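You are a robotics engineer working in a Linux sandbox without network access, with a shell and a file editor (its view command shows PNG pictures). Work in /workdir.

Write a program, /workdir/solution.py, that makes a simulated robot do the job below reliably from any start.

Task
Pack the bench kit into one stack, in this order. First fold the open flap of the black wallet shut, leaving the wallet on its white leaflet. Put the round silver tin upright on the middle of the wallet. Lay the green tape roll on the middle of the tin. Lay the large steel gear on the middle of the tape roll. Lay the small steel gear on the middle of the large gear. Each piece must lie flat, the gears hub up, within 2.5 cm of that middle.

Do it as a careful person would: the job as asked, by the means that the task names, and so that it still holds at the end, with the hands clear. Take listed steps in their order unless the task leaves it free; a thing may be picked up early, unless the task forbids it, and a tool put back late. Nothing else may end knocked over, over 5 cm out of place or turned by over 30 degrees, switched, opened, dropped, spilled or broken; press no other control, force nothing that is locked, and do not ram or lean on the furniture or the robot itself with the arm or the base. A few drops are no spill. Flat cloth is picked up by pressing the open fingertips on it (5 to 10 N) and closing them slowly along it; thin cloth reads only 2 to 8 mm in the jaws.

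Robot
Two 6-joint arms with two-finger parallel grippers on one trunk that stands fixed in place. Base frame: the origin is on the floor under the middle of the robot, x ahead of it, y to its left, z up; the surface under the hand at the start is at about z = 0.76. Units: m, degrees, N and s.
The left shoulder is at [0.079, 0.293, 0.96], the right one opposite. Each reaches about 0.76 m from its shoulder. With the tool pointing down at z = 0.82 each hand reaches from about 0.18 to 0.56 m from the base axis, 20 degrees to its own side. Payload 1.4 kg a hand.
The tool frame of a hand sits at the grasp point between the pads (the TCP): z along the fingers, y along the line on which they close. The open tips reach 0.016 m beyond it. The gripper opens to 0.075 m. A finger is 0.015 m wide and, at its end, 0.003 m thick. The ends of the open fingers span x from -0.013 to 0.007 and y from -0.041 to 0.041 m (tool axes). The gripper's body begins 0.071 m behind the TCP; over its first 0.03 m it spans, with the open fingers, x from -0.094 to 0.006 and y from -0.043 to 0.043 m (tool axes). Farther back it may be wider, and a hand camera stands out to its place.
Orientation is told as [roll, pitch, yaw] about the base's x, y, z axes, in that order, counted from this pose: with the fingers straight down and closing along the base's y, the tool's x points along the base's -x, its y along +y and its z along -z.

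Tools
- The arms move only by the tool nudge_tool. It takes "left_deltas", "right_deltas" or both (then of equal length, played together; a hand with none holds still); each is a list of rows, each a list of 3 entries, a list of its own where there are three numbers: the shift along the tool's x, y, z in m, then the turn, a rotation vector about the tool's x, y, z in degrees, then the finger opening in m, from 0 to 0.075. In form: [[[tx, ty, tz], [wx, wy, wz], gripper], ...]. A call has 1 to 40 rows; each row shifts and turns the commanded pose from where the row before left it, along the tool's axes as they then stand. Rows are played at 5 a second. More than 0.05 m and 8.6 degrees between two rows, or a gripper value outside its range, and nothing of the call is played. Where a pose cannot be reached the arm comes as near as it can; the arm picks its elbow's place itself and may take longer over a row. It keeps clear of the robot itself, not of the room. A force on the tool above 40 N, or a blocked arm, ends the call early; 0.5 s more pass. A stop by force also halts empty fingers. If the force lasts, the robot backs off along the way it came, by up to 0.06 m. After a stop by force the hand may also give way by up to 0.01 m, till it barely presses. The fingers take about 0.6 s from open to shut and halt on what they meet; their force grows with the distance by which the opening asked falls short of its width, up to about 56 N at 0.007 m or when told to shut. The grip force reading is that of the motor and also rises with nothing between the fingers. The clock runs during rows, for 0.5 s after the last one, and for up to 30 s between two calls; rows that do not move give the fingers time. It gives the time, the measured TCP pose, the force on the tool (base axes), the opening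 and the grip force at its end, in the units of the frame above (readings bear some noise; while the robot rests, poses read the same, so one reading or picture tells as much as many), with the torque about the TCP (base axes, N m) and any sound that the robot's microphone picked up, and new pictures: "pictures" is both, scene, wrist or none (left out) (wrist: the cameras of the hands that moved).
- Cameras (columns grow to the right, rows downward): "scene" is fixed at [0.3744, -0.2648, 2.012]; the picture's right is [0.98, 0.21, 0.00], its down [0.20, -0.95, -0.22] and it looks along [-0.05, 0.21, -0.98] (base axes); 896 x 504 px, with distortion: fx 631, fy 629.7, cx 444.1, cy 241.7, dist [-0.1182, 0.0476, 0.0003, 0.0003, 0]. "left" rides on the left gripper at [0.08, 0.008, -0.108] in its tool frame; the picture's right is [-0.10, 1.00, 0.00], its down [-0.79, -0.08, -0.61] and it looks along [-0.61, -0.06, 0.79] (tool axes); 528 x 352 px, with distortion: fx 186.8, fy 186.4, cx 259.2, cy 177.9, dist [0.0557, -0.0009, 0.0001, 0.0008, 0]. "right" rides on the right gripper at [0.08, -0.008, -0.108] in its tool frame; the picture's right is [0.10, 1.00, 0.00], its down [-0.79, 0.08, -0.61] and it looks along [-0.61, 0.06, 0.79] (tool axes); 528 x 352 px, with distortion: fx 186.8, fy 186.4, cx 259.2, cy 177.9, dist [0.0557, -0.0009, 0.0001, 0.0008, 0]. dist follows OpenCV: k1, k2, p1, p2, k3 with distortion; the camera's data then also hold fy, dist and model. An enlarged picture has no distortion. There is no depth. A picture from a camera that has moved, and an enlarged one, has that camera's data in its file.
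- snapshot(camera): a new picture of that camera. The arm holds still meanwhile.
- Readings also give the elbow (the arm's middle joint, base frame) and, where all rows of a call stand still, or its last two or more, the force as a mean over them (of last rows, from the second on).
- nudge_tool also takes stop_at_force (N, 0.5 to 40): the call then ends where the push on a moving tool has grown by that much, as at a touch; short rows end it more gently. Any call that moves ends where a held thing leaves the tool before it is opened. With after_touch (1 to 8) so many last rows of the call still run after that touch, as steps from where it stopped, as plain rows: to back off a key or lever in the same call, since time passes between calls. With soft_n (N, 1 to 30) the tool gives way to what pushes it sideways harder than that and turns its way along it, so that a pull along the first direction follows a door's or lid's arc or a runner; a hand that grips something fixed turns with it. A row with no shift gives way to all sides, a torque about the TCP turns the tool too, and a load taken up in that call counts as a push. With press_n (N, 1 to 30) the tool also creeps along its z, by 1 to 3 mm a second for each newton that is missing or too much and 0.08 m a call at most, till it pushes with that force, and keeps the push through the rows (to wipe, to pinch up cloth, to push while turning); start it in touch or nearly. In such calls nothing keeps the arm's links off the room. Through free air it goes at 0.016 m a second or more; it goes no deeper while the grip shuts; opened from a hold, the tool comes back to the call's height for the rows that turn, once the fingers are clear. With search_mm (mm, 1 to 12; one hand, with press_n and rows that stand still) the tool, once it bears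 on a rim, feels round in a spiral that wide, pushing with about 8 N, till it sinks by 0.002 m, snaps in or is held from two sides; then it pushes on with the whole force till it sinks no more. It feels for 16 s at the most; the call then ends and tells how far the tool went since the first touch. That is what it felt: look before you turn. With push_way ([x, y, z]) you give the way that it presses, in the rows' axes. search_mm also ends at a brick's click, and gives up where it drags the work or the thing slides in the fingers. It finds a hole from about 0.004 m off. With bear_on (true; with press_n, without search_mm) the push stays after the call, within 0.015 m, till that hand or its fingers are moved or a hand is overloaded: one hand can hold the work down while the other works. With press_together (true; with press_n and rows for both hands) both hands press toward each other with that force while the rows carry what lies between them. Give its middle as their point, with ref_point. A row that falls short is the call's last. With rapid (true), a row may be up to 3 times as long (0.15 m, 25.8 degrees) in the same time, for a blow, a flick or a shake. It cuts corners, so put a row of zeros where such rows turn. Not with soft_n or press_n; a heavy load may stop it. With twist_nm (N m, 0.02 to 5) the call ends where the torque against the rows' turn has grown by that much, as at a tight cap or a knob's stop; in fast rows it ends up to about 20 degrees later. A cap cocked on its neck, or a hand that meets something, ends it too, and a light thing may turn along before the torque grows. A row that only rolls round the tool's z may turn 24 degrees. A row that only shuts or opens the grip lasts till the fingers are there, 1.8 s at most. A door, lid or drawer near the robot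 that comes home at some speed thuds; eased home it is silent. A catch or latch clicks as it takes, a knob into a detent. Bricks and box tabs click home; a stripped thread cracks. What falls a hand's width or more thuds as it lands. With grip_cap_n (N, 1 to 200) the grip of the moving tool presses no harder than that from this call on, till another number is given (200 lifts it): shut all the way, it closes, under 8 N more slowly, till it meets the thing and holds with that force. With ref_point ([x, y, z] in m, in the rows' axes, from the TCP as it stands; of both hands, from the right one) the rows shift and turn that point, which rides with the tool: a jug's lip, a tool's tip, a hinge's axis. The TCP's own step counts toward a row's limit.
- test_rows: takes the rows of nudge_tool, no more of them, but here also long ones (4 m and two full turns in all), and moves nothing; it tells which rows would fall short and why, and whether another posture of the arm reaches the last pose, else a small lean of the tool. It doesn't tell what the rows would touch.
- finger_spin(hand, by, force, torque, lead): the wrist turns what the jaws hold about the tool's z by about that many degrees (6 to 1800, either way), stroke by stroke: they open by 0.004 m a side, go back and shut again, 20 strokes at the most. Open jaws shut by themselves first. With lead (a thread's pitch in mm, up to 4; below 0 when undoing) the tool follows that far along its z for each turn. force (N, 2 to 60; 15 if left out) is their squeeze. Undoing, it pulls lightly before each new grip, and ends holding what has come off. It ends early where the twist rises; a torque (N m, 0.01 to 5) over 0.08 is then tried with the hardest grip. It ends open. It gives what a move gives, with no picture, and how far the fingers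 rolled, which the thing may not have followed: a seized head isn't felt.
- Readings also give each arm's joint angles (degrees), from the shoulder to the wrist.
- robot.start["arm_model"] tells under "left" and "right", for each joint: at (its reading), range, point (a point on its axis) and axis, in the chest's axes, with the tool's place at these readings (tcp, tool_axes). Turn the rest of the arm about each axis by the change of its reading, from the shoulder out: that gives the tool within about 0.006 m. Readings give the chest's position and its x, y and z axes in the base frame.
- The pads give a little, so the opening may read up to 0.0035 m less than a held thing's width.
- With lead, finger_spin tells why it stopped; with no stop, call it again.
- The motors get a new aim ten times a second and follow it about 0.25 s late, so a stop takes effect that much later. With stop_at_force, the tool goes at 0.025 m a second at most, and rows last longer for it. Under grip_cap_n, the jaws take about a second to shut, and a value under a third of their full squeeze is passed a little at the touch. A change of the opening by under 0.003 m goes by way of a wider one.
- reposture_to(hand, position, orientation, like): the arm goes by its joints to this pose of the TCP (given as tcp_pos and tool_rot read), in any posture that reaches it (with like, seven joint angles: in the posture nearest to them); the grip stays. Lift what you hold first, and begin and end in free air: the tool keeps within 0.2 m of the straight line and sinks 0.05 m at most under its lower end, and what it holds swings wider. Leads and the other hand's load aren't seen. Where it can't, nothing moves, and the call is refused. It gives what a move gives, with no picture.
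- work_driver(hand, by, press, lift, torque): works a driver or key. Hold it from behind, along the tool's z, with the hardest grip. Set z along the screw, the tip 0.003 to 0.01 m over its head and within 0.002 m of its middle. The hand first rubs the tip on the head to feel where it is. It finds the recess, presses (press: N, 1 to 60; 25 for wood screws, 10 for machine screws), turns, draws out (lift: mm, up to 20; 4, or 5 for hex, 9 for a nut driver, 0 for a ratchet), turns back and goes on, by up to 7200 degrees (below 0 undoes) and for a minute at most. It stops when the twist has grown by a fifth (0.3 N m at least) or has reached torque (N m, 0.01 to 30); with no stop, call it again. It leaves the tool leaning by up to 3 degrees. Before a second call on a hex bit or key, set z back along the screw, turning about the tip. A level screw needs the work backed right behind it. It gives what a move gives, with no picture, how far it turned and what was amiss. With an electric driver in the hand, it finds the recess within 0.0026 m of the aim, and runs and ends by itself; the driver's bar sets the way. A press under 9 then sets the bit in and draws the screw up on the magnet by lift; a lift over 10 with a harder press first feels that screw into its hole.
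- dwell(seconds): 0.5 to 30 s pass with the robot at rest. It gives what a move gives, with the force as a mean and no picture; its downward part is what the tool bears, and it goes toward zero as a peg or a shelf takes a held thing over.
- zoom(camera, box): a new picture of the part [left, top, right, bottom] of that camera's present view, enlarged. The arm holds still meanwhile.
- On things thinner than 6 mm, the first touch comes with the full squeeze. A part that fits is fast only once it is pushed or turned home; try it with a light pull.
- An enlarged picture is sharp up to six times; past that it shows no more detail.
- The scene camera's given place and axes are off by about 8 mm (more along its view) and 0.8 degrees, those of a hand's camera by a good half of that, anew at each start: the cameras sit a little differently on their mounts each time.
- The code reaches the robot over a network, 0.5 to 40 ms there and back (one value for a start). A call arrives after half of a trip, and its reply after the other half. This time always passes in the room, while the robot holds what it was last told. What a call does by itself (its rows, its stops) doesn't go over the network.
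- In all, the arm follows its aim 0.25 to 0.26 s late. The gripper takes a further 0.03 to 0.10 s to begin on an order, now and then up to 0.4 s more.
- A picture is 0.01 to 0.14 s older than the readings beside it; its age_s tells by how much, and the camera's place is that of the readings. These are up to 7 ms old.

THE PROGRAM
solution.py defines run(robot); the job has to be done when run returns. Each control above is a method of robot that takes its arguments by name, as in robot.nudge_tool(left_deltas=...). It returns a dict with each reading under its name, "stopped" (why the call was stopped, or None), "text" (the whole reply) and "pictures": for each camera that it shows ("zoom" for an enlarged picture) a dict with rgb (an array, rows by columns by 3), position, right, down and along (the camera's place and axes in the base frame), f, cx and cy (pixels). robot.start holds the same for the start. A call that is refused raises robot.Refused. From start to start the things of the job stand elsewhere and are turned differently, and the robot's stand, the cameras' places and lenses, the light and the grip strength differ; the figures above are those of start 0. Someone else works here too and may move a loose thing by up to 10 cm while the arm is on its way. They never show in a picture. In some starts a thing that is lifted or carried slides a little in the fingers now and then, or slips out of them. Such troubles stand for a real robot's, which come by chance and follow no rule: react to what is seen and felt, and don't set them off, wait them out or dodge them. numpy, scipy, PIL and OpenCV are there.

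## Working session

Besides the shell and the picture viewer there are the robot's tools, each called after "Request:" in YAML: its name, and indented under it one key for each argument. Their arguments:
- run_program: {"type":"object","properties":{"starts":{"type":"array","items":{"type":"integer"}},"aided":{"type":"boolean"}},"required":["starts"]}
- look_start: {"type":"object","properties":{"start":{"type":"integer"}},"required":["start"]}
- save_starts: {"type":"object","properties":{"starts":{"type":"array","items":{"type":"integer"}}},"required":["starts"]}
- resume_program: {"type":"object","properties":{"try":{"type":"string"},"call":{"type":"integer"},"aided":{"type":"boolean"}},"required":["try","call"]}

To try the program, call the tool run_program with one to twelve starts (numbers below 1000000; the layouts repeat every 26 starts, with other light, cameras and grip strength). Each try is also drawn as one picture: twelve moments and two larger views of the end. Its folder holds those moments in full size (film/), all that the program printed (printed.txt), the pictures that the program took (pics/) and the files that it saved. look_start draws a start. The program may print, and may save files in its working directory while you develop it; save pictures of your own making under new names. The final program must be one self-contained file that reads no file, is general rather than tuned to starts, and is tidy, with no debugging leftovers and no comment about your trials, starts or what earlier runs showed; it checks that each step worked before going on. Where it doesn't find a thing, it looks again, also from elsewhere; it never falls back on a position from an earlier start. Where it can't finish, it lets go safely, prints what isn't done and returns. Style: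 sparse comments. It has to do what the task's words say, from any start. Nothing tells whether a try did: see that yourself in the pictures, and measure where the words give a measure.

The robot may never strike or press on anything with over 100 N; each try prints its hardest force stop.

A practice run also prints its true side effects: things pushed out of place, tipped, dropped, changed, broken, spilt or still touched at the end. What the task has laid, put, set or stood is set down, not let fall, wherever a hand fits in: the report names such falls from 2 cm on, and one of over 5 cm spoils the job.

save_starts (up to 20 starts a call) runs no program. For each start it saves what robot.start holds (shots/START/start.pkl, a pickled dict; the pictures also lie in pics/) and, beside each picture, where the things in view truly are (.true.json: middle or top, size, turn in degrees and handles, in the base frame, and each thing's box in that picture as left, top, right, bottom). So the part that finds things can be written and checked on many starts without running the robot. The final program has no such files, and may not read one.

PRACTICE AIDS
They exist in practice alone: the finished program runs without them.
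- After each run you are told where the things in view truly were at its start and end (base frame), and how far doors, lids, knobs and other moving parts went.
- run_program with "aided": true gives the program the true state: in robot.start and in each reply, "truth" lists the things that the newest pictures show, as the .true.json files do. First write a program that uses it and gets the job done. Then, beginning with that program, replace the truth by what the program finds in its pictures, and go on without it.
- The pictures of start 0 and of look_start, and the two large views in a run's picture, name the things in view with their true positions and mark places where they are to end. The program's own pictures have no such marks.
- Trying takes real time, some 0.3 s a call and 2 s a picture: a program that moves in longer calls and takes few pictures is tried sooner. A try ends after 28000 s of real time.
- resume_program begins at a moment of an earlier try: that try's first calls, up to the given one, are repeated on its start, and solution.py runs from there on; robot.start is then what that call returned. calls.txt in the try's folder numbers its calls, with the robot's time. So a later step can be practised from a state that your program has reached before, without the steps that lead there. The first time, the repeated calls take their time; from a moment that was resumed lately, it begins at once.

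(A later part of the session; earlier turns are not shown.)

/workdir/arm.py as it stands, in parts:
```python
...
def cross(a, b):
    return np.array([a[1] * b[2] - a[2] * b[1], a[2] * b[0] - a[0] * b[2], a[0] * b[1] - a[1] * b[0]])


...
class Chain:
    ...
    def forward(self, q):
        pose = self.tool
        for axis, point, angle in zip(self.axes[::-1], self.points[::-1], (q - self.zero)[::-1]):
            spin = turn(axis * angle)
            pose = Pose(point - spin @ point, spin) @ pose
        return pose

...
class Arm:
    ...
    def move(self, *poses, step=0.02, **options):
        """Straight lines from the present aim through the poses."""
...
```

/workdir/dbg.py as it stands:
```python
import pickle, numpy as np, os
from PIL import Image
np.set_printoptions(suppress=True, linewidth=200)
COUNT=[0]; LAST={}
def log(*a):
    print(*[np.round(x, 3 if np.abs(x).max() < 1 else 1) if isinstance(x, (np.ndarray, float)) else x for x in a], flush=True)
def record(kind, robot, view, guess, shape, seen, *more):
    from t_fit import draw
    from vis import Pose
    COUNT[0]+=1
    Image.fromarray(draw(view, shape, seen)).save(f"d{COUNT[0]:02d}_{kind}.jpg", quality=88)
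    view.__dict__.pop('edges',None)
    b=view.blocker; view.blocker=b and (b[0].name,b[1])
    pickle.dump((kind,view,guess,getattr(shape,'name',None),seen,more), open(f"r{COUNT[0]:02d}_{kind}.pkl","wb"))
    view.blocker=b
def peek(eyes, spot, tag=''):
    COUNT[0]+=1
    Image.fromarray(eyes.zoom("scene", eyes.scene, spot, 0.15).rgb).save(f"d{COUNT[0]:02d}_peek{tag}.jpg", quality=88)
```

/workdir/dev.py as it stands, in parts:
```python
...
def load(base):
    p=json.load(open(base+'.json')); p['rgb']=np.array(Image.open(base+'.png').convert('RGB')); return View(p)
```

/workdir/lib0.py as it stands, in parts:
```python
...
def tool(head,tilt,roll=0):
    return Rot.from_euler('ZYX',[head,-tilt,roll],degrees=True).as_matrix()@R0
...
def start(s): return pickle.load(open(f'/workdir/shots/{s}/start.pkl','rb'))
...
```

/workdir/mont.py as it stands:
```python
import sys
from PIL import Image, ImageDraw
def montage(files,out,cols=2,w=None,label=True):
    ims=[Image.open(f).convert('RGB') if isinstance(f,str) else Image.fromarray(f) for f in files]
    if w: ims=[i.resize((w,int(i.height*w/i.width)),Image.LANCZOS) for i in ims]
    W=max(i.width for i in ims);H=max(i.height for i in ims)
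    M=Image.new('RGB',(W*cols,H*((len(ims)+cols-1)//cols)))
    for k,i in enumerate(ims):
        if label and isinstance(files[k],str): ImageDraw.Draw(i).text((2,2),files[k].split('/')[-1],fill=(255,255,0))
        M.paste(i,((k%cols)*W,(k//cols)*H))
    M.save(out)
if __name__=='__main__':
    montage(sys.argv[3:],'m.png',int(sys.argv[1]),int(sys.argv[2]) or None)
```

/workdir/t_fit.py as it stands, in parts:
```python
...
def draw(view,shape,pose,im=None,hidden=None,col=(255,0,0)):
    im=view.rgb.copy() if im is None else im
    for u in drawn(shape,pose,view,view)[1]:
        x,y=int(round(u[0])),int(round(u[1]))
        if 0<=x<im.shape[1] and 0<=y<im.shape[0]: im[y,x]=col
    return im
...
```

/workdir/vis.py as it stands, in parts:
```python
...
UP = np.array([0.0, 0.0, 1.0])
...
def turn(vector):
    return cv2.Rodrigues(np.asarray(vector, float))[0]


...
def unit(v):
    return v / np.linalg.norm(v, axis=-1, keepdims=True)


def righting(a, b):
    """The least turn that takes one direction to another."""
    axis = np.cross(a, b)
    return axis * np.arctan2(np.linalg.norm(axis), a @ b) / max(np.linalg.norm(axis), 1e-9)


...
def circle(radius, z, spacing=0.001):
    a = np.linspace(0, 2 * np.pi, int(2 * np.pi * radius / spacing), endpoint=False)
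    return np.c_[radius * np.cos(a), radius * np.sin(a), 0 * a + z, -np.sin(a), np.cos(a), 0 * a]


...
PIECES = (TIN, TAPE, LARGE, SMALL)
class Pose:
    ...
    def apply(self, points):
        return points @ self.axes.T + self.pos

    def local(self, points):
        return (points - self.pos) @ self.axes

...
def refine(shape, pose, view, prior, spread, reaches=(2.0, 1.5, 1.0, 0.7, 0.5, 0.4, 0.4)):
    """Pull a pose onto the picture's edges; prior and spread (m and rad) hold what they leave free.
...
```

Request:
run_program:
  starts: [1,20]

```text
start 1: the program ran to its end; ended at 82 s after 101 calls; force stops 0; side effects: none; picture: runs/023_start1/film.png
truly, at the start (base frame, m): wallet flap middle [0.674, -0.088, 0.791], turned to 150.3 degrees (shut 0.0, open 175.0); grease tin middle [0.53, 0.15, 0.773], turned -90.0 degrees; wallet middle [0.659, 0.015, 0.767], turned -82.0 degrees; insulating tape middle [0.453, -0.033, 0.769], turned 153.0 degrees; grease tin lid middle [0.53, 0.15, 0.784], turned -90.0 degrees; large spur gear middle [0.569, -0.21, 0.768], turned -129.0 degrees; small spur gear middle [0.451, 0.182, 0.768], turned 157.0 degrees; measuring jug middle [0.49, -0.53, 0.858], turned -90.0 degrees; motor lead middle [0.667, 0.206, 0.766]; five-way motor plug middle [0.662, 0.234, 0.764], turned -13.0 degrees; pinion middle [0.693, 0.171, 0.79], turned to -0.0 degrees (shut 0.0, open 360.0); hollow-ended pulley middle [0.688, 0.249, 0.79], turned to 0.0 degrees (shut 0.0, open 360.0); brass-pinion round stepper motor middle [0.692, 0.173, 0.771], turned -146.0 degrees; ferrite-lead round stepper motor middle [0.69, 0.249, 0.77], turned -91.0 degrees; parts leaflet middle [0.674, 0.02, 0.762], its own corners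 [[0.591, 0.092, 0.76], [0.591, 0.08, 0.761], [0.744, 0.091, 0.772], [0.747, 0.102, 0.76]], 52% lying open; brushed motor middle [0.674, 0.369, 0.779], turned 91.0 degrees
truly, at the end (base frame, m): wallet flap middle [0.674, -0.088, 0.791], turned to 150.3 degrees (shut 0.0, open 175.0); grease tin middle [0.53, 0.15, 0.773], turned -90.0 degrees; wallet middle [0.659, 0.015, 0.767], turned -82.0 degrees; insulating tape middle [0.453, -0.033, 0.769], turned 153.0 degrees; grease tin lid middle [0.53, 0.15, 0.784], turned -90.0 degrees; large spur gear middle [0.569, -0.21, 0.768], turned -129.0 degrees; small spur gear middle [0.451, 0.182, 0.768], turned 157.0 degrees; pinion middle [0.693, 0.171, 0.79], turned to -0.0 degrees (shut 0.0, open 360.0); parts leaflet middle [0.674, 0.02, 0.762], its own corners [[0.591, 0.092, 0.76], [0.591, 0.08, 0.761], [0.744, 0.091, 0.772], [0.747, 0.102, 0.76]], 52% lying open; brass-pinion round stepper motor middle [0.692, 0.173, 0.771], turned -146.0 degrees; end-stop block middle [0.754, 0.105, 0.774], turned -89.0 degrees; end-stop lead middle [0.747, 0.164, 0.782]; motor lead middle [0.667, 0.206, 0.766]; black-faced round stepper motor middle [0.741, 0.162, 0.768], turned -160.0 degrees; thick guide rod middle [0.777, 0.091, 0.765], turned -91.0 degrees; hollow-ended pulley middle [0.688, 0.249, 0.79], turned to 0.0 degrees (shut 0.0, open 360.0)
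truly, parts that move: wallet flap turns from 0 (shut) to 175 (open) degrees: 150.3 at the start, 150.3 to 150.3 on the way, 150.3 at the end; pinion turns from 0 (shut) to 360 (open) degrees: -0 at the start, -0 to -0 on the way, -0 at the end; hollow-ended pulley turns from 0 (shut) to 360 (open) degrees: 0 at the start, 0 to 0 on the way, 0 at the end

start 20: the program ran to its end; ended at 84 s after 101 calls; force stops 0; side effects: none; picture: runs/023_start20/film.png
truly, at the start (base frame, m): wallet flap middle [0.705, -0.002, 0.792], turned to 149.7 degrees (shut 0.0, open 175.0); grease tin middle [0.48, 0.2, 0.773], turned -90.0 degrees; wallet middle [0.61, 0.039, 0.767], turned -23.0 degrees; insulating tape middle [0.384, -0.125, 0.769], turned -99.0 degrees; grease tin lid middle [0.48, 0.2, 0.784], turned -90.0 degrees; large spur gear middle [0.534, -0.227, 0.768], turned -117.0 degrees; small spur gear middle [0.458, -0.028, 0.768], turned 103.0 degrees; measuring jug middle [0.44, -0.48, 0.858], turned -90.0 degrees; tester power key middle [0.614, -0.2, 0.814], slid to -0.0 (shut 0.0, open 0.002); tester run key middle [0.614, -0.231, 0.814], slid to -0.0 (shut 0.0, open 0.002); tester ohm key middle [0.614, -0.262, 0.814], slid to -0.0 (shut 0.0, open 0.002); tester speed dial middle [0.645, -0.21, 0.821], turned to 0.0 degrees (shut 0.0, open 120.0); tester direction knob middle [0.645, -0.258, 0.821], turned to 0.0 degrees (shut 0.0, open 60.0); stepper tester middle [0.65, -0.18, 0.786], turned -90.0 degrees; parts leaflet middle [0.613, 0.054, 0.762], its own corners [[0.509, 0.021, 0.76], [0.519, 0.015, 0.761], [0.59, 0.153, 0.763], [0.581, 0.159, 0.76]], 52% lying open; pinion middle [0.643, 0.221, 0.79], turned to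 -0.0 degrees (shut 0.0, open 360.0)
truly, at the end (base frame, m): wallet flap middle [0.705, -0.002, 0.792], turned to 149.7 degrees (shut 0.0, open 175.0); grease tin middle [0.48, 0.2, 0.773], turned -90.0 degrees; wallet middle [0.61, 0.039, 0.767], turned -23.0 degrees; insulating tape middle [0.384, -0.125, 0.769], turned -99.0 degrees; grease tin lid middle [0.48, 0.2, 0.784], turned -90.0 degrees; large spur gear middle [0.534, -0.227, 0.768], turned -117.0 degrees; small spur gear middle [0.458, -0.028, 0.768], turned 103.0 degrees; parts leaflet middle [0.613, 0.054, 0.762], its own corners [[0.509, 0.021, 0.76], [0.519, 0.015, 0.761], [0.59, 0.153, 0.763], [0.581, 0.159, 0.76]], 52% lying open; end-stop block middle [0.704, 0.154, 0.773], turned -90.0 degrees; pinion middle [0.643, 0.221, 0.79], turned to -0.0 degrees (shut 0.0, open 360.0); thick guide rod middle [0.727, 0.14, 0.765], turned -91.0 degrees; thin guide rod middle [0.747, 0.089, 0.764], turned -91.0 degrees; pinion middle [0.692, 0.209, 0.784], turned to -0.0 degrees (shut 0.0, open 360.0); thick guide rod middle [0.738, 0.133, 0.765], turned -91.0 degrees; thin guide rod middle [0.756, 0.085, 0.764], turned -91.0 degrees; end-stop lead middle [0.697, 0.213, 0.782]
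truly, parts that move: wallet flap turns from 0 (shut) to 175 (open) degrees: 149.7 at the start, 149.7 to 149.7 on the way, 149.7 at the end; tester power key slides from 0 (shut) to 2 (open) mm: -0 at the start, -0 to -0 on the way, -0 at the end; tester run key slides from 0 (shut) to 2 (open) mm: -0 at the start, -0 to -0 on the way, -0 at the end; tester ohm key slides from 0 (shut) to 2 (open) mm: -0 at the start, -0 to -0 on the way, -0 at the end; tester speed dial turns from 0 (shut) to 120 (open) degrees: 0 at the start, 0 to 0 on the way, 0 at the end; tester direction knob turns from 0 (shut) to 60 (open) degrees: 0 at the start, 0 to 0 on the way, 0 at the end; pinion turns from 0 (shut) to 360 (open) degrees: -0 at the start, -0 to -0 on the way, -0 at the end; pinion turns from 0 (shut) to 360 (open) degrees: -0 at the start, -0 to -0 on the way, -0 at the end
```

```bash
cd /workdir; cat plot.py; cat > t_lag.py <<'E'
import pickle,numpy as np,cv2
np.set_printoptions(precision=2,suppress=True,linewidth=200)
W,H=330,260
im=np.full((4*H,6*W,3),255,np.uint8);row=0
for s in (1,20):
    D=pickle.load(open(f'runs/023_start{s}/data.pkl','rb'))
    for tag in (0,1):
        A=np.degrees([d[1] for d in D if d[0]==tag]);Q=np.degrees([d[2] for d in D if d[0]==tag]);J=np.array([d[3] for d in D if d[0]==tag])
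        L=A-Q;dq=np.diff(Q,axis=0)
        print(s,tag,'up',[ '%.2f±%.2f'%(L[1:,j][dq[:,j]>.12].mean(),L[1:,j][dq[:,j]>.12].std()) for j in range(6)],'\n    dn',[ '%.2f±%.2f'%(L[1:,j][dq[:,j]<-.12].mean(),L[1:,j][dq[:,j]<-.12].std()) for j in range(6)], np.std(Q-J[:,[0,1,3,4,5,6]],axis=0))
        for j in range(6):
            P=np.c_[(A[:,j]-A[0,j])*30+W/2+j*W,row*H+H/2-(Q[:,j]-A[0,j])*26].astype(np.int32)
            cv2.line(im,(j*W+W//2-130,row*H+H//2+113),(j*W+W//2+130,row*H+H//2-113),(200,200,200))
            cv2.polylines(im,[P],False,(0,0,200),1)
            for p in P: cv2.circle(im,tuple(int(v) for v in p),2,(0,0,0),-1)
        row+=1
cv2.imwrite('m.png',im)
E
python3 t_lag.py
```

```text
import numpy as np,cv2
def plot(series,W=800,H=300,title=''):
    im=np.full((H,W,3),255,np.uint8);al=np.concatenate([np.asarray(s,float) for s in series]);lo,hi=al.min(),al.max();n=max(len(s) for s in series)
    Y=lambda v:int(H-15-(v-lo)/(hi-lo+1e-9)*(H-30))
    for v in np.linspace(lo,hi,5): cv2.putText(im,'%.2f'%v,(0,Y(v)),0,.4,(0,0,0));cv2.line(im,(40,Y(v)),(W,Y(v)),(220,220,220))
    for s,c in zip(series,[(255,0,0),(0,0,255),(0,160,0),(200,0,200),(0,150,150),(0,0,0)]):
        p=np.array([[45+i*(W-50)/n,Y(v)] for i,v in enumerate(s)]).astype(np.int32);cv2.polylines(im,[p],False,c)
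        for u in p: cv2.circle(im,tuple(map(int,u)),2,c,-1)
    cv2.putText(im,title,(60,12),0,.5,(0,0,0));return im
1 0 up ['0.13±0.11', '0.53±0.18', '0.13±0.25', '0.04±0.24', '0.30±0.17', '0.17±0.16'] 
    dn ['-0.19±0.12', '-0.69±0.17', '-0.33±0.26', '-0.13±0.20', '-0.37±0.16', '-0.32±0.13'] [0.04 0.04 0.05 0.06 0.05 0.04]
1 1 up ['0.14±0.10', '0.78±0.22', '0.09±0.44', '0.04±0.28', '0.21±0.16', '0.27±0.10'] 
    dn ['-0.20±0.08', '-0.89±0.17', '-0.47±0.41', '-0.04±0.25', '-0.39±0.15', '-0.22±0.10'] [0.03 0.05 0.09 0.07 0.06 0.04]
20 0 up ['0.22±0.12', '0.56±0.15', '0.44±0.22', '0.04±0.19', '0.28±0.12', '0.26±0.14'] 
    dn ['-0.08±0.09', '-0.75±0.12', '-0.36±0.33', '-0.37±0.21', '-0.25±0.14', '-0.11±0.12'] [0.03 0.05 0.07 0.06 0.04 0.05]
20 1 up ['0.15±0.10', '0.95±0.13', '0.17±0.44', '0.06±0.25', '0.12±0.20', '0.23±0.15'] 
    dn ['-0.19±0.09', '-1.00±0.16', '-0.50±0.43', '-0.18±0.36', '-0.27±0.14', '-0.24±0.15'] [0.03 0.04 0.08 0.07 0.06 0.04]
```

View /workdir/m.png

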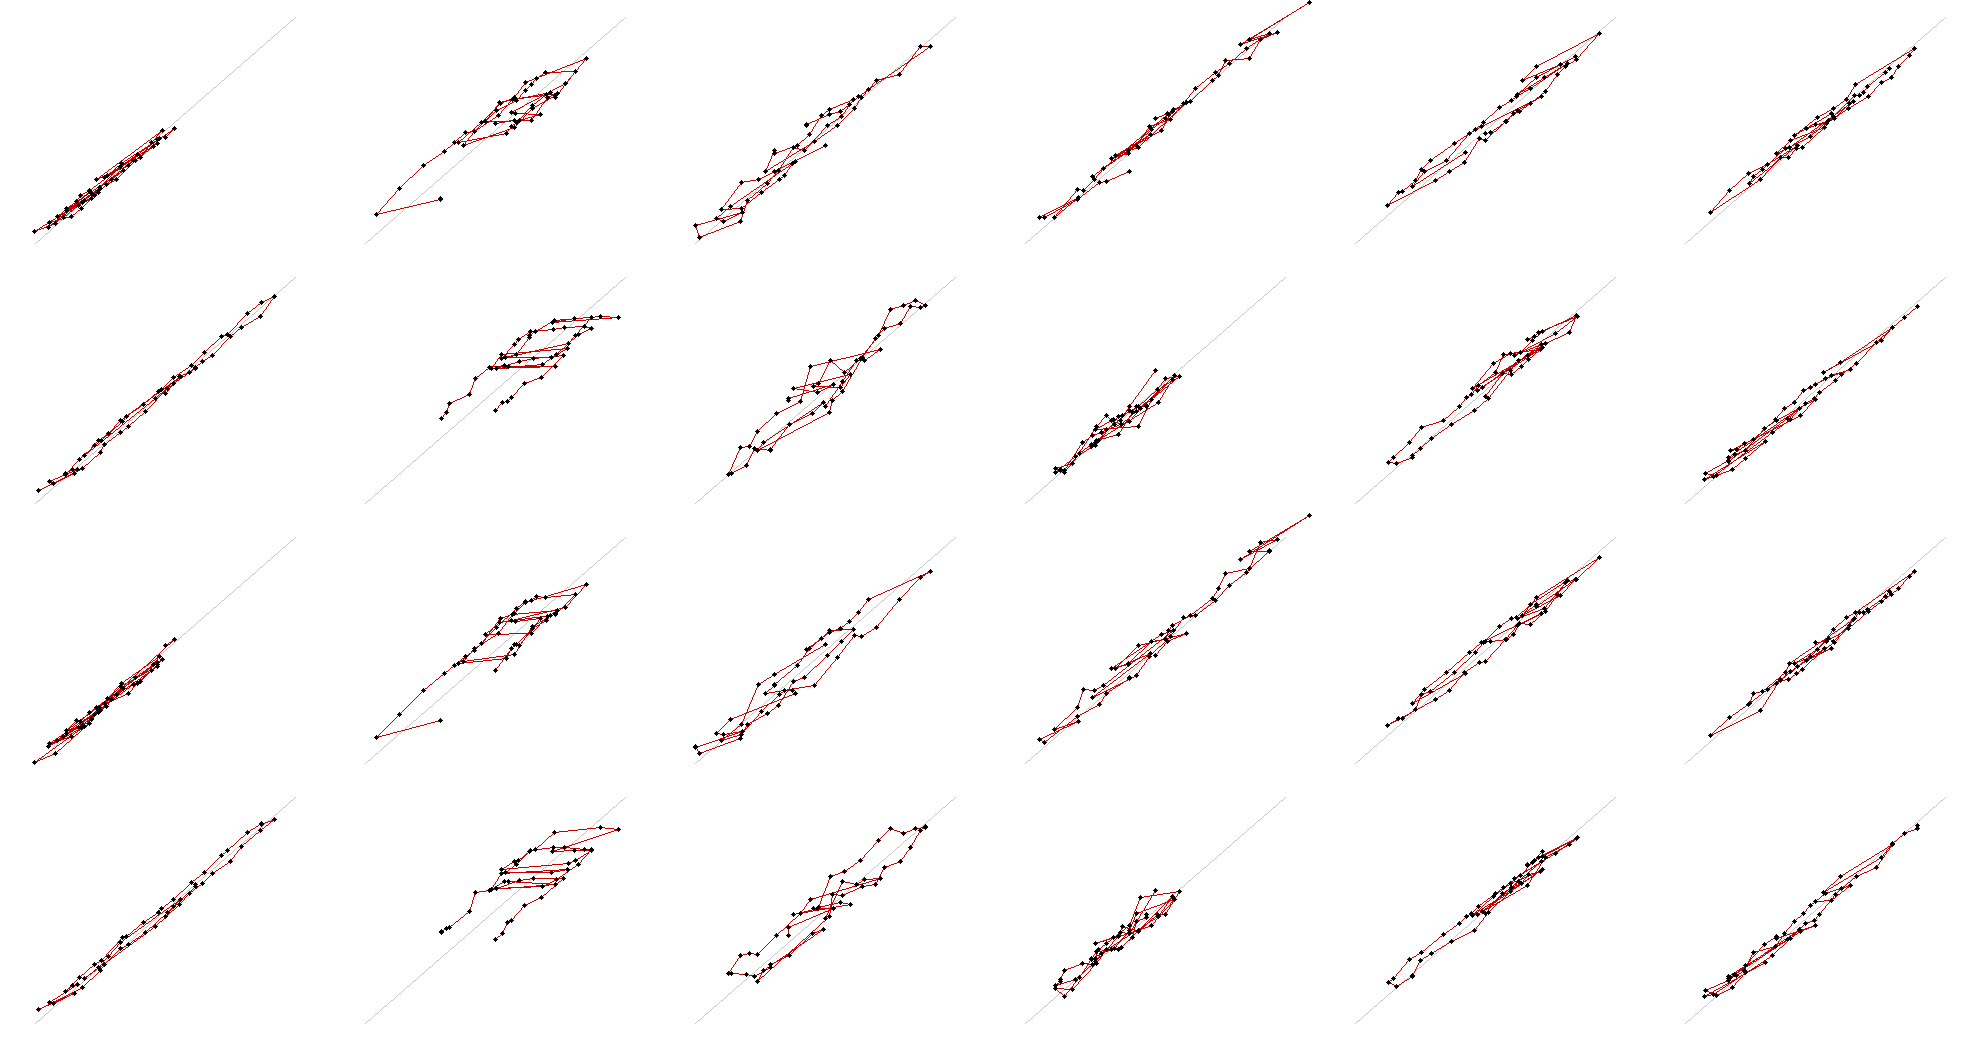

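```bash
cd /workdir && cat > t_lag2.py <<'E'
import pickle,numpy as np
from arm import *
from lib0 import start
class R: pass
np.set_printoptions(precision=2,suppress=True,linewidth=200)
for s in (1,20):
    r=R();r.start=start(s);a=Arm(r,'left')
    D=pickle.load(open(f'runs/023_start{s}/data.pkl','rb'))
    for tag in (0,1):
        A=np.degrees([d[1] for d in D if d[0]==tag]);Q=np.degrees([d[2] for d in D if d[0]==tag])
        L=(A-Q)[1:];dq=np.diff(Q,axis=0);da=np.diff(A,axis=0)
        for j in (1,2,3):
            m=np.abs(dq[:,j])>.12
            o=[k for k in (1,2,3) if k!=j]
            X=np.c_[np.ones(len(L)),np.sign(dq[:,j]),L[:,o],da[:,1:4],(A-A.mean(0))[1:,1:4]][m];c=np.linalg.lstsq(X,L[m,j],rcond=None)[0]
            print(s,tag,'J',j+1,c,'res %.2f'%np.std(X@c-L[m,j]))
        if s==1 and tag==1:
            for i in range(24):
                pa,pq=a.chain.forward(np.radians(A[i+1])),a.chain.forward(np.radians(Q[i+1]));e=pq.pos-pa.pos;rad=unit((pa.pos-a.chain.points[0])*[1,1,0])
                print(da[i,1:4],dq[i,1:4],L[i,1:4],'radial %.1f z %.1f'%(e@rad*1e3,e[2]*1e3))
E
python3 t_lag2.py
```

```text
1 0 J 2 [-0.11  0.46 -0.26  0.28  0.11  0.04 -0.07  0.06  0.02  0.02] res 0.09
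1 0 J 3 [-0.17  0.32 -0.13 -1.03  0.15  0.08  0.2  -0.07 -0.05 -0.  ] res 0.14
1 0 J 4 [-0.06  0.1   0.12 -0.41  0.02  0.16  0.05 -0.05  0.05  0.03] res 0.12
1 1 J 2 [-0.07  0.84 -0.29  0.2   0.03  0.06 -0.05  0.01  0.02 -0.01] res 0.12
1 1 J 3 [-0.16  0.16 -0.16 -1.06  0.11  0.27  0.2   0.06 -0.07  0.1 ] res 0.18
1 1 J 4 [-0.07 -0.05 -0.15 -0.47  0.1   0.18  0.18  0.06 -0.01  0.09] res 0.16
[ 0.25  0.59 -0.86] [ 0.31  0.99 -1.39] [ 0.74  0.25 -0.21] radial 0.6 z 8.7
[ 0.18  0.46 -0.28] [ 0.04  0.78 -0.52] [ 0.88 -0.07  0.03] radial 0.3 z 8.5
[ 0.13  0.27 -0.25] [0.16 0.02 0.03] [ 0.85  0.18 -0.25] radial 0.4 z 9.2
[ 0.43  0.54 -0.58] [ 0.55  0.42 -0.37] [ 0.73  0.3  -0.46] radial 0.2 z 8.3
[ 0.58 -2.34  1.43] [ 0.22 -0.64  0.11] [ 1.08 -1.4   0.86] radial -1.9 z 3.5
[ 0.72 -0.33  0.42] [ 0.83 -1.37  1.02] [ 0.97 -0.37  0.26] radial 0.1 z 8.1
[-1.01 -0.8   0.77] [-0.1  -0.45  0.95] [ 0.06 -0.72  0.08] radial -2.5 z -4.1
[-0.46 -0.64 -1.26] [-0.11 -0.7  -1.39] [-0.29 -0.66  0.22] radial -1.9 z -7.1
[-0.74 -0.28 -0.26] [-0.26 -0.56  0.04] [-0.78 -0.37 -0.08] radial -1.8 z -11.0
[ 1.51 -0.28 -0.49] [ 0.12 -0.04 -0.54] [ 0.61 -0.61 -0.04] radial -2.1 z 1.8
[ 0.48 -0.42 -0.43] [ 0.41 -1.04 -0.33] [ 0.68  0.01 -0.13] radial -0.1 z 6.8
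[ 0.73  0.11 -0.31] [ 0.75  0.04 -0.11] [ 0.66  0.08 -0.33] radial -0.5 z 6.5
[ 0.42  0.49 -0.32] [ 0.25  0.28 -0.24] [ 0.84  0.29 -0.41] radial 0.3 z 9.6
[-0.23  0.27 -0.59] [ 0.05  0.68 -1.1 ] [ 0.56 -0.12  0.1 ] radial 0.2 z 5.2
[-0.66  0.56 -0.13] [-0.01 -0.08  0.04] [-0.09  0.51 -0.07] radial 1.6 z 2.5
[0. 0. 0.] [-0.01  0.04 -0.03] [-0.08  0.47 -0.04] radial 1.6 z 2.4
[-0.36  0.63 -0.19] [-0.09  0.97 -0.09] [-0.35  0.13 -0.15] radial -0.2 z -3.1
[-0.77  0.75  0.67] [-0.07  0.39  0.64] [-1.05  0.48 -0.12] radial 0.8 z -7.8
[-0.41  0.39  0.68] [-0.32  0.42  0.39] [-1.15  0.46  0.17] radial 1.6 z -8.0
[-0.14 -2.01  0.75] [-0.16 -1.54  1.12] [-1.13 -0.01 -0.19] radial -1.2 z -12.2
[-0.41 -0.2   0.15] [-0.56 -0.3   0.05] [-0.98  0.09 -0.1 ] radial -0.3 z -9.8
[2.24 2.38 0.53] [0.59 1.47 0.36] [0.67 1.   0.07] radial 4.8 z 13.9
[0.23 0.13 0.64] [0.31 0.46 0.65] [0.58 0.66 0.06] radial 3.5 z 10.6
[0.55 0.33 0.26] [0.7  0.35 0.39] [ 0.43  0.64 -0.08] radial 3.0 z 8.5
20 0 J 2 [-0.05  0.56 -0.21  0.26  0.12  0.09 -0.06  0.01  0.02  0.02] res 0.07
20 0 J 3 [-0.1   0.25 -0.38 -0.52  0.13  0.18  0.12  0.05 -0.02 -0.01] res 0.15
20 0 J 4 [-0.15  0.23 -0.08 -0.48  0.07  0.18  0.01  0.03  0.06  0.02] res 0.14
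20 1 J 2 [-0.03  0.98 -0.03  0.23 -0.   -0.04 -0.07 -0.02  0.   -0.01] res 0.11
20 1 J 3 [-0.21  0.18 -0.2  -1.35  0.11  0.2   0.39  0.07  0.01  0.03] res 0.17
20 1 J 4 [-0.12  0.14 -0.07 -0.6   0.08  0.18  0.17  0.05  0.05 -0.04] res 0.12
```

```bash
cd /workdir && cat > t_lag3.py <<'E'
import pickle,numpy as np
from arm import *
from lib0 import start
from scipy.optimize import least_squares
class R: pass
np.set_printoptions(precision=2,suppress=True,linewidth=200)
for s in (1,20):
    r=R();r.start=start(s);a=Arm(r,'left')
    D=pickle.load(open(f'runs/023_start{s}/data.pkl','rb'))
    for tag in (0,1):
        A=np.degrees([d[1] for d in D if d[0]==tag]);Q=np.degrees([d[2] for d in D if d[0]==tag])
        P=np.array([a.chain.forward(np.radians(q)).pos for q in Q]);rad=unit((P[0]-a.chain.points[0])*[1,1,0]);B=np.array([rad,np.cross(UP,rad),UP])
        def res(x):
            b=np.abs(np.r_[x[:5],.2])+1e-6;k=x[5];h=np.clip(A[0]-Q[0],-b,b);out=[]
            for i in range(1,len(A)):
                da=A[i]-A[i-1];h2=np.clip(h+da,-b,b);dq=da-(h2-h)*(1-k);h=h2
                out.append(B@(a.chain.forward(np.radians(Q[i-1]+dq)).pos-P[i])*1e3)
            return np.array(out[2:])
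        x=least_squares(lambda x:res(x).ravel(),[.17,.8,.3,.1,.25,.1],diff_step=.02).x
        reach=np.linalg.norm((P.mean(0)-a.chain.points[1])[:2]);wr=np.linalg.norm((a.chain.forward(np.radians(Q.mean(0))).apply(a.chain.tool.local(a.chain.points[4]))-a.chain.points[1])[:2])
        print(s,tag,'reach %.2f wrist %.2f'%(reach,wr),x,'none',res(np.zeros(6)).std(0),'fit',res(x).std(0),np.abs(res(x)).max(0),'fixed',res([.2,2.3*wr+.0,.35,.1,.25,.15]).std(0))
E
python3 t_lag3.py
```

```text
1 0 reach 0.37 wrist 0.36 [0.22 0.79 0.36 0.3  0.34 0.18] none [2.16 1.83 3.66] fit [1.01 0.72 0.95] [3.67 2.34 2.7 ] fixed [1.26 0.74 0.98]
1 1 reach 0.58 wrist 0.49 [0.24 0.96 0.33 0.14 0.29 0.03] none [1.75 2.   8.09] fit [0.96 0.93 2.12] [2.01 1.96 7.2 ] fixed [1.   1.01 2.34]
20 0 reach 0.37 wrist 0.36 [0.19 0.71 0.48 0.29 0.2  0.02] none [2.66 1.68 4.21] fit [0.88 0.43 1.04] [2.15 1.13 2.46] fixed [1.52 0.45 1.3 ]
20 1 reach 0.58 wrist 0.49 [0.3  1.02 0.37 0.23 0.14 0.12] none [1.6  1.86 7.58] fit [0.89 0.72 1.48] [2.98 1.67 4.85] fixed [0.96 0.94 1.59]
```

```bash
cd /workdir
python3 mont.py 4 500 runs/021_start17/d0[5-8]_*.jpg runs/021_start20/d0[4-7]_*.jpg runs/021_start20/d1[0-3]_*.jpg runs/021_start6/d0[4-7]_*.jpg
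```

```text
(no output)
```

View /workdir/m.png

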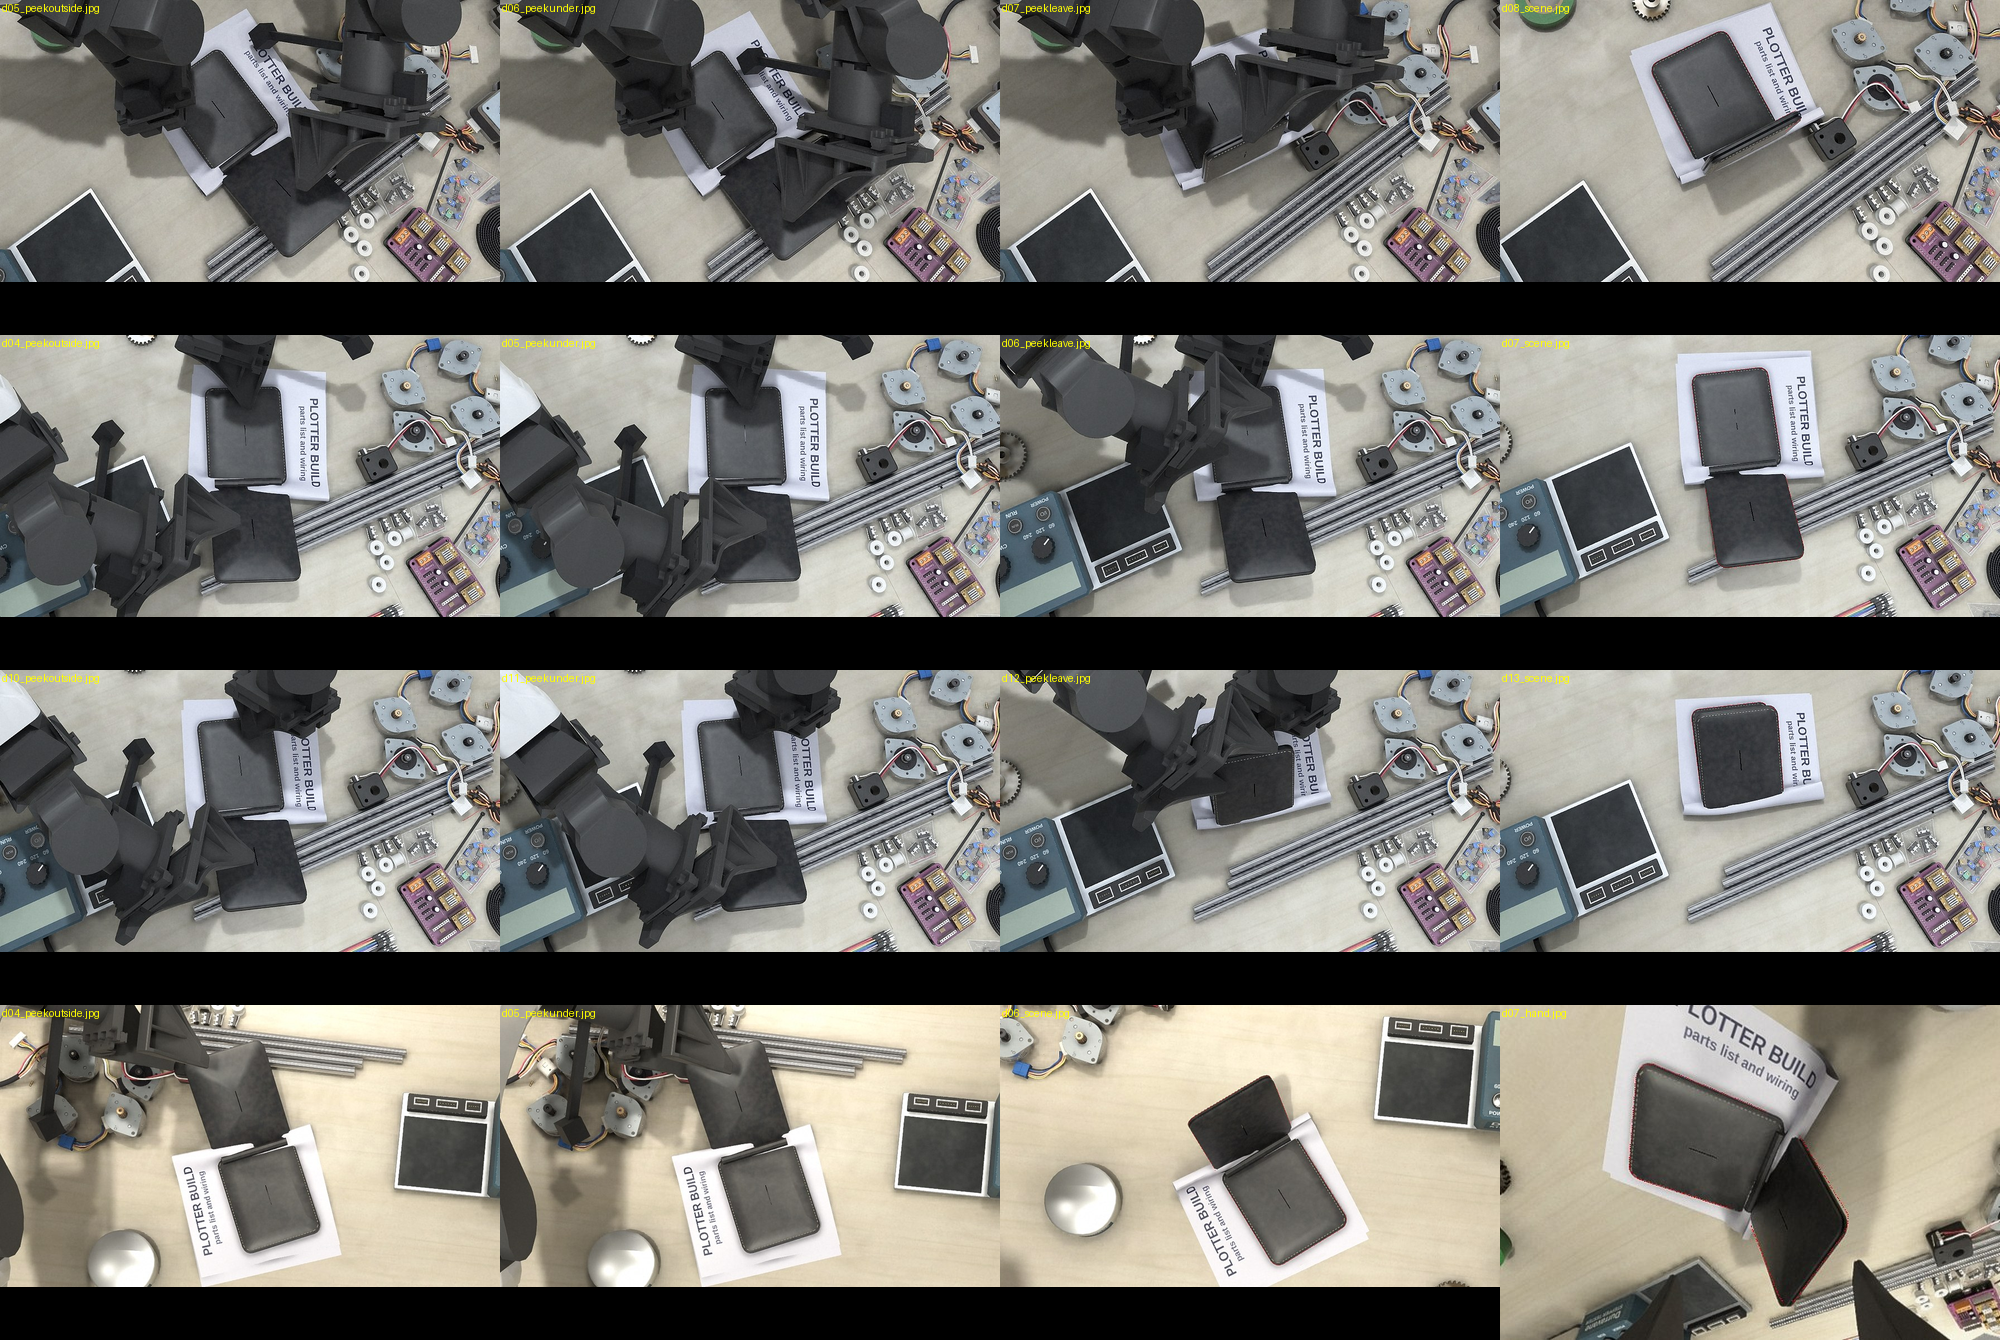

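```bash
cd /workdir && cat > t_b2.py <<'E'
import pickle,sys,glob,time
from eyes import *
from t_fit import draw
from mont import montage
ims=[]
rng=np.random.default_rng(0)
N={p.name:p for p in PIECES}
for f in sys.argv[1:]:
    kind,view,guess,name,seen,more=pickle.load(open(f,'rb'))
    if view.blocker: view.blocker=(N[view.blocker[0]],view.blocker[1])
    fits=[];t=time.time()
    for i in range(500):
        p=Pose((guess if i%2 else seen).pos+rng.normal(size=3)*[.012,.012,.012],turn(rng.normal(size=3)*[.05,.05,.06]))
        fits.append(refine(N[name],p,view,Pose(guess.pos),[.05,.05,.05,.1,.1,1],(4,3,2,1.5,1.2,1,.7,.5,.4,.4)))
    fits.sort(key=lambda p:-p.score)
    b=fits[0]
    print(f,'old %.2f'%seen.score,'new %.2f'%b.score,np.round((b.pos-guess.pos)*1e3,1),np.round(b.pos,3),np.round(np.degrees(righting(UP,b.axes[:,2])),1),[round(float(p.score),2) for p in fits[:8]],'%.0fs'%(time.time()-t))
    ims+=[draw(view,N[name],b)]
montage(ims,'m.png',3,600)
E
python3 t_b2.py runs/021_start1/r{13,14,25,26}_piece.pkl runs/021_start4/r12_piece.pkl $(ls runs/021_start9/r*_piece.pkl | sed -n 6p)
```

```text
runs/021_start1/r13_piece.pkl old 0.68 new 0.89 [14.6 14.9 14.1] [0.534 0.145 0.761] [-0.6 -2.2  0. ] [0.89, 0.89, 0.89, 0.89, 0.89, 0.89, 0.89, 0.89] 13s
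runs/021_start1/r14_piece.pkl old 0.60 new 0.91 [-19.7  10.1  26. ] [0.535 0.148 0.762] [-1.4 -2.4  0. ] [0.91, 0.91, 0.91, 0.91, 0.91, 0.91, 0.91, 0.91] 12s
runs/021_start1/r25_piece.pkl old 0.64 new 0.88 [14.4 13.6 15.6] [0.543 0.135 0.762] [-1.4 -2.5  0. ] [0.88, 0.88, 0.88, 0.88, 0.88, 0.88, 0.88, 0.88] 12s
runs/021_start1/r26_piece.pkl old 0.85 new 0.85 [-8.8  4.2  9.6] [0.54  0.136 0.764] [-2.1 -2.7  0. ] [0.85, 0.85, 0.85, 0.85, 0.85, 0.85, 0.85, 0.85] 12s
runs/021_start4/r12_piece.pkl old 0.88 new 0.89 [11.   1.9 15.8] [0.486 0.087 0.764] [-1.9 -3.9  0. ] [0.89, 0.89, 0.89, 0.89, 0.89, 0.89, 0.89, 0.89] 13s
runs/021_start9/r23_piece.pkl old 0.57 new 0.80 [ 9.4  3.6 28.4] [ 0.638 -0.059  0.784] [-1.7 -2.8  0. ] [0.8, 0.8, 0.8, 0.8, 0.8, 0.8, 0.79, 0.79] 13s
```

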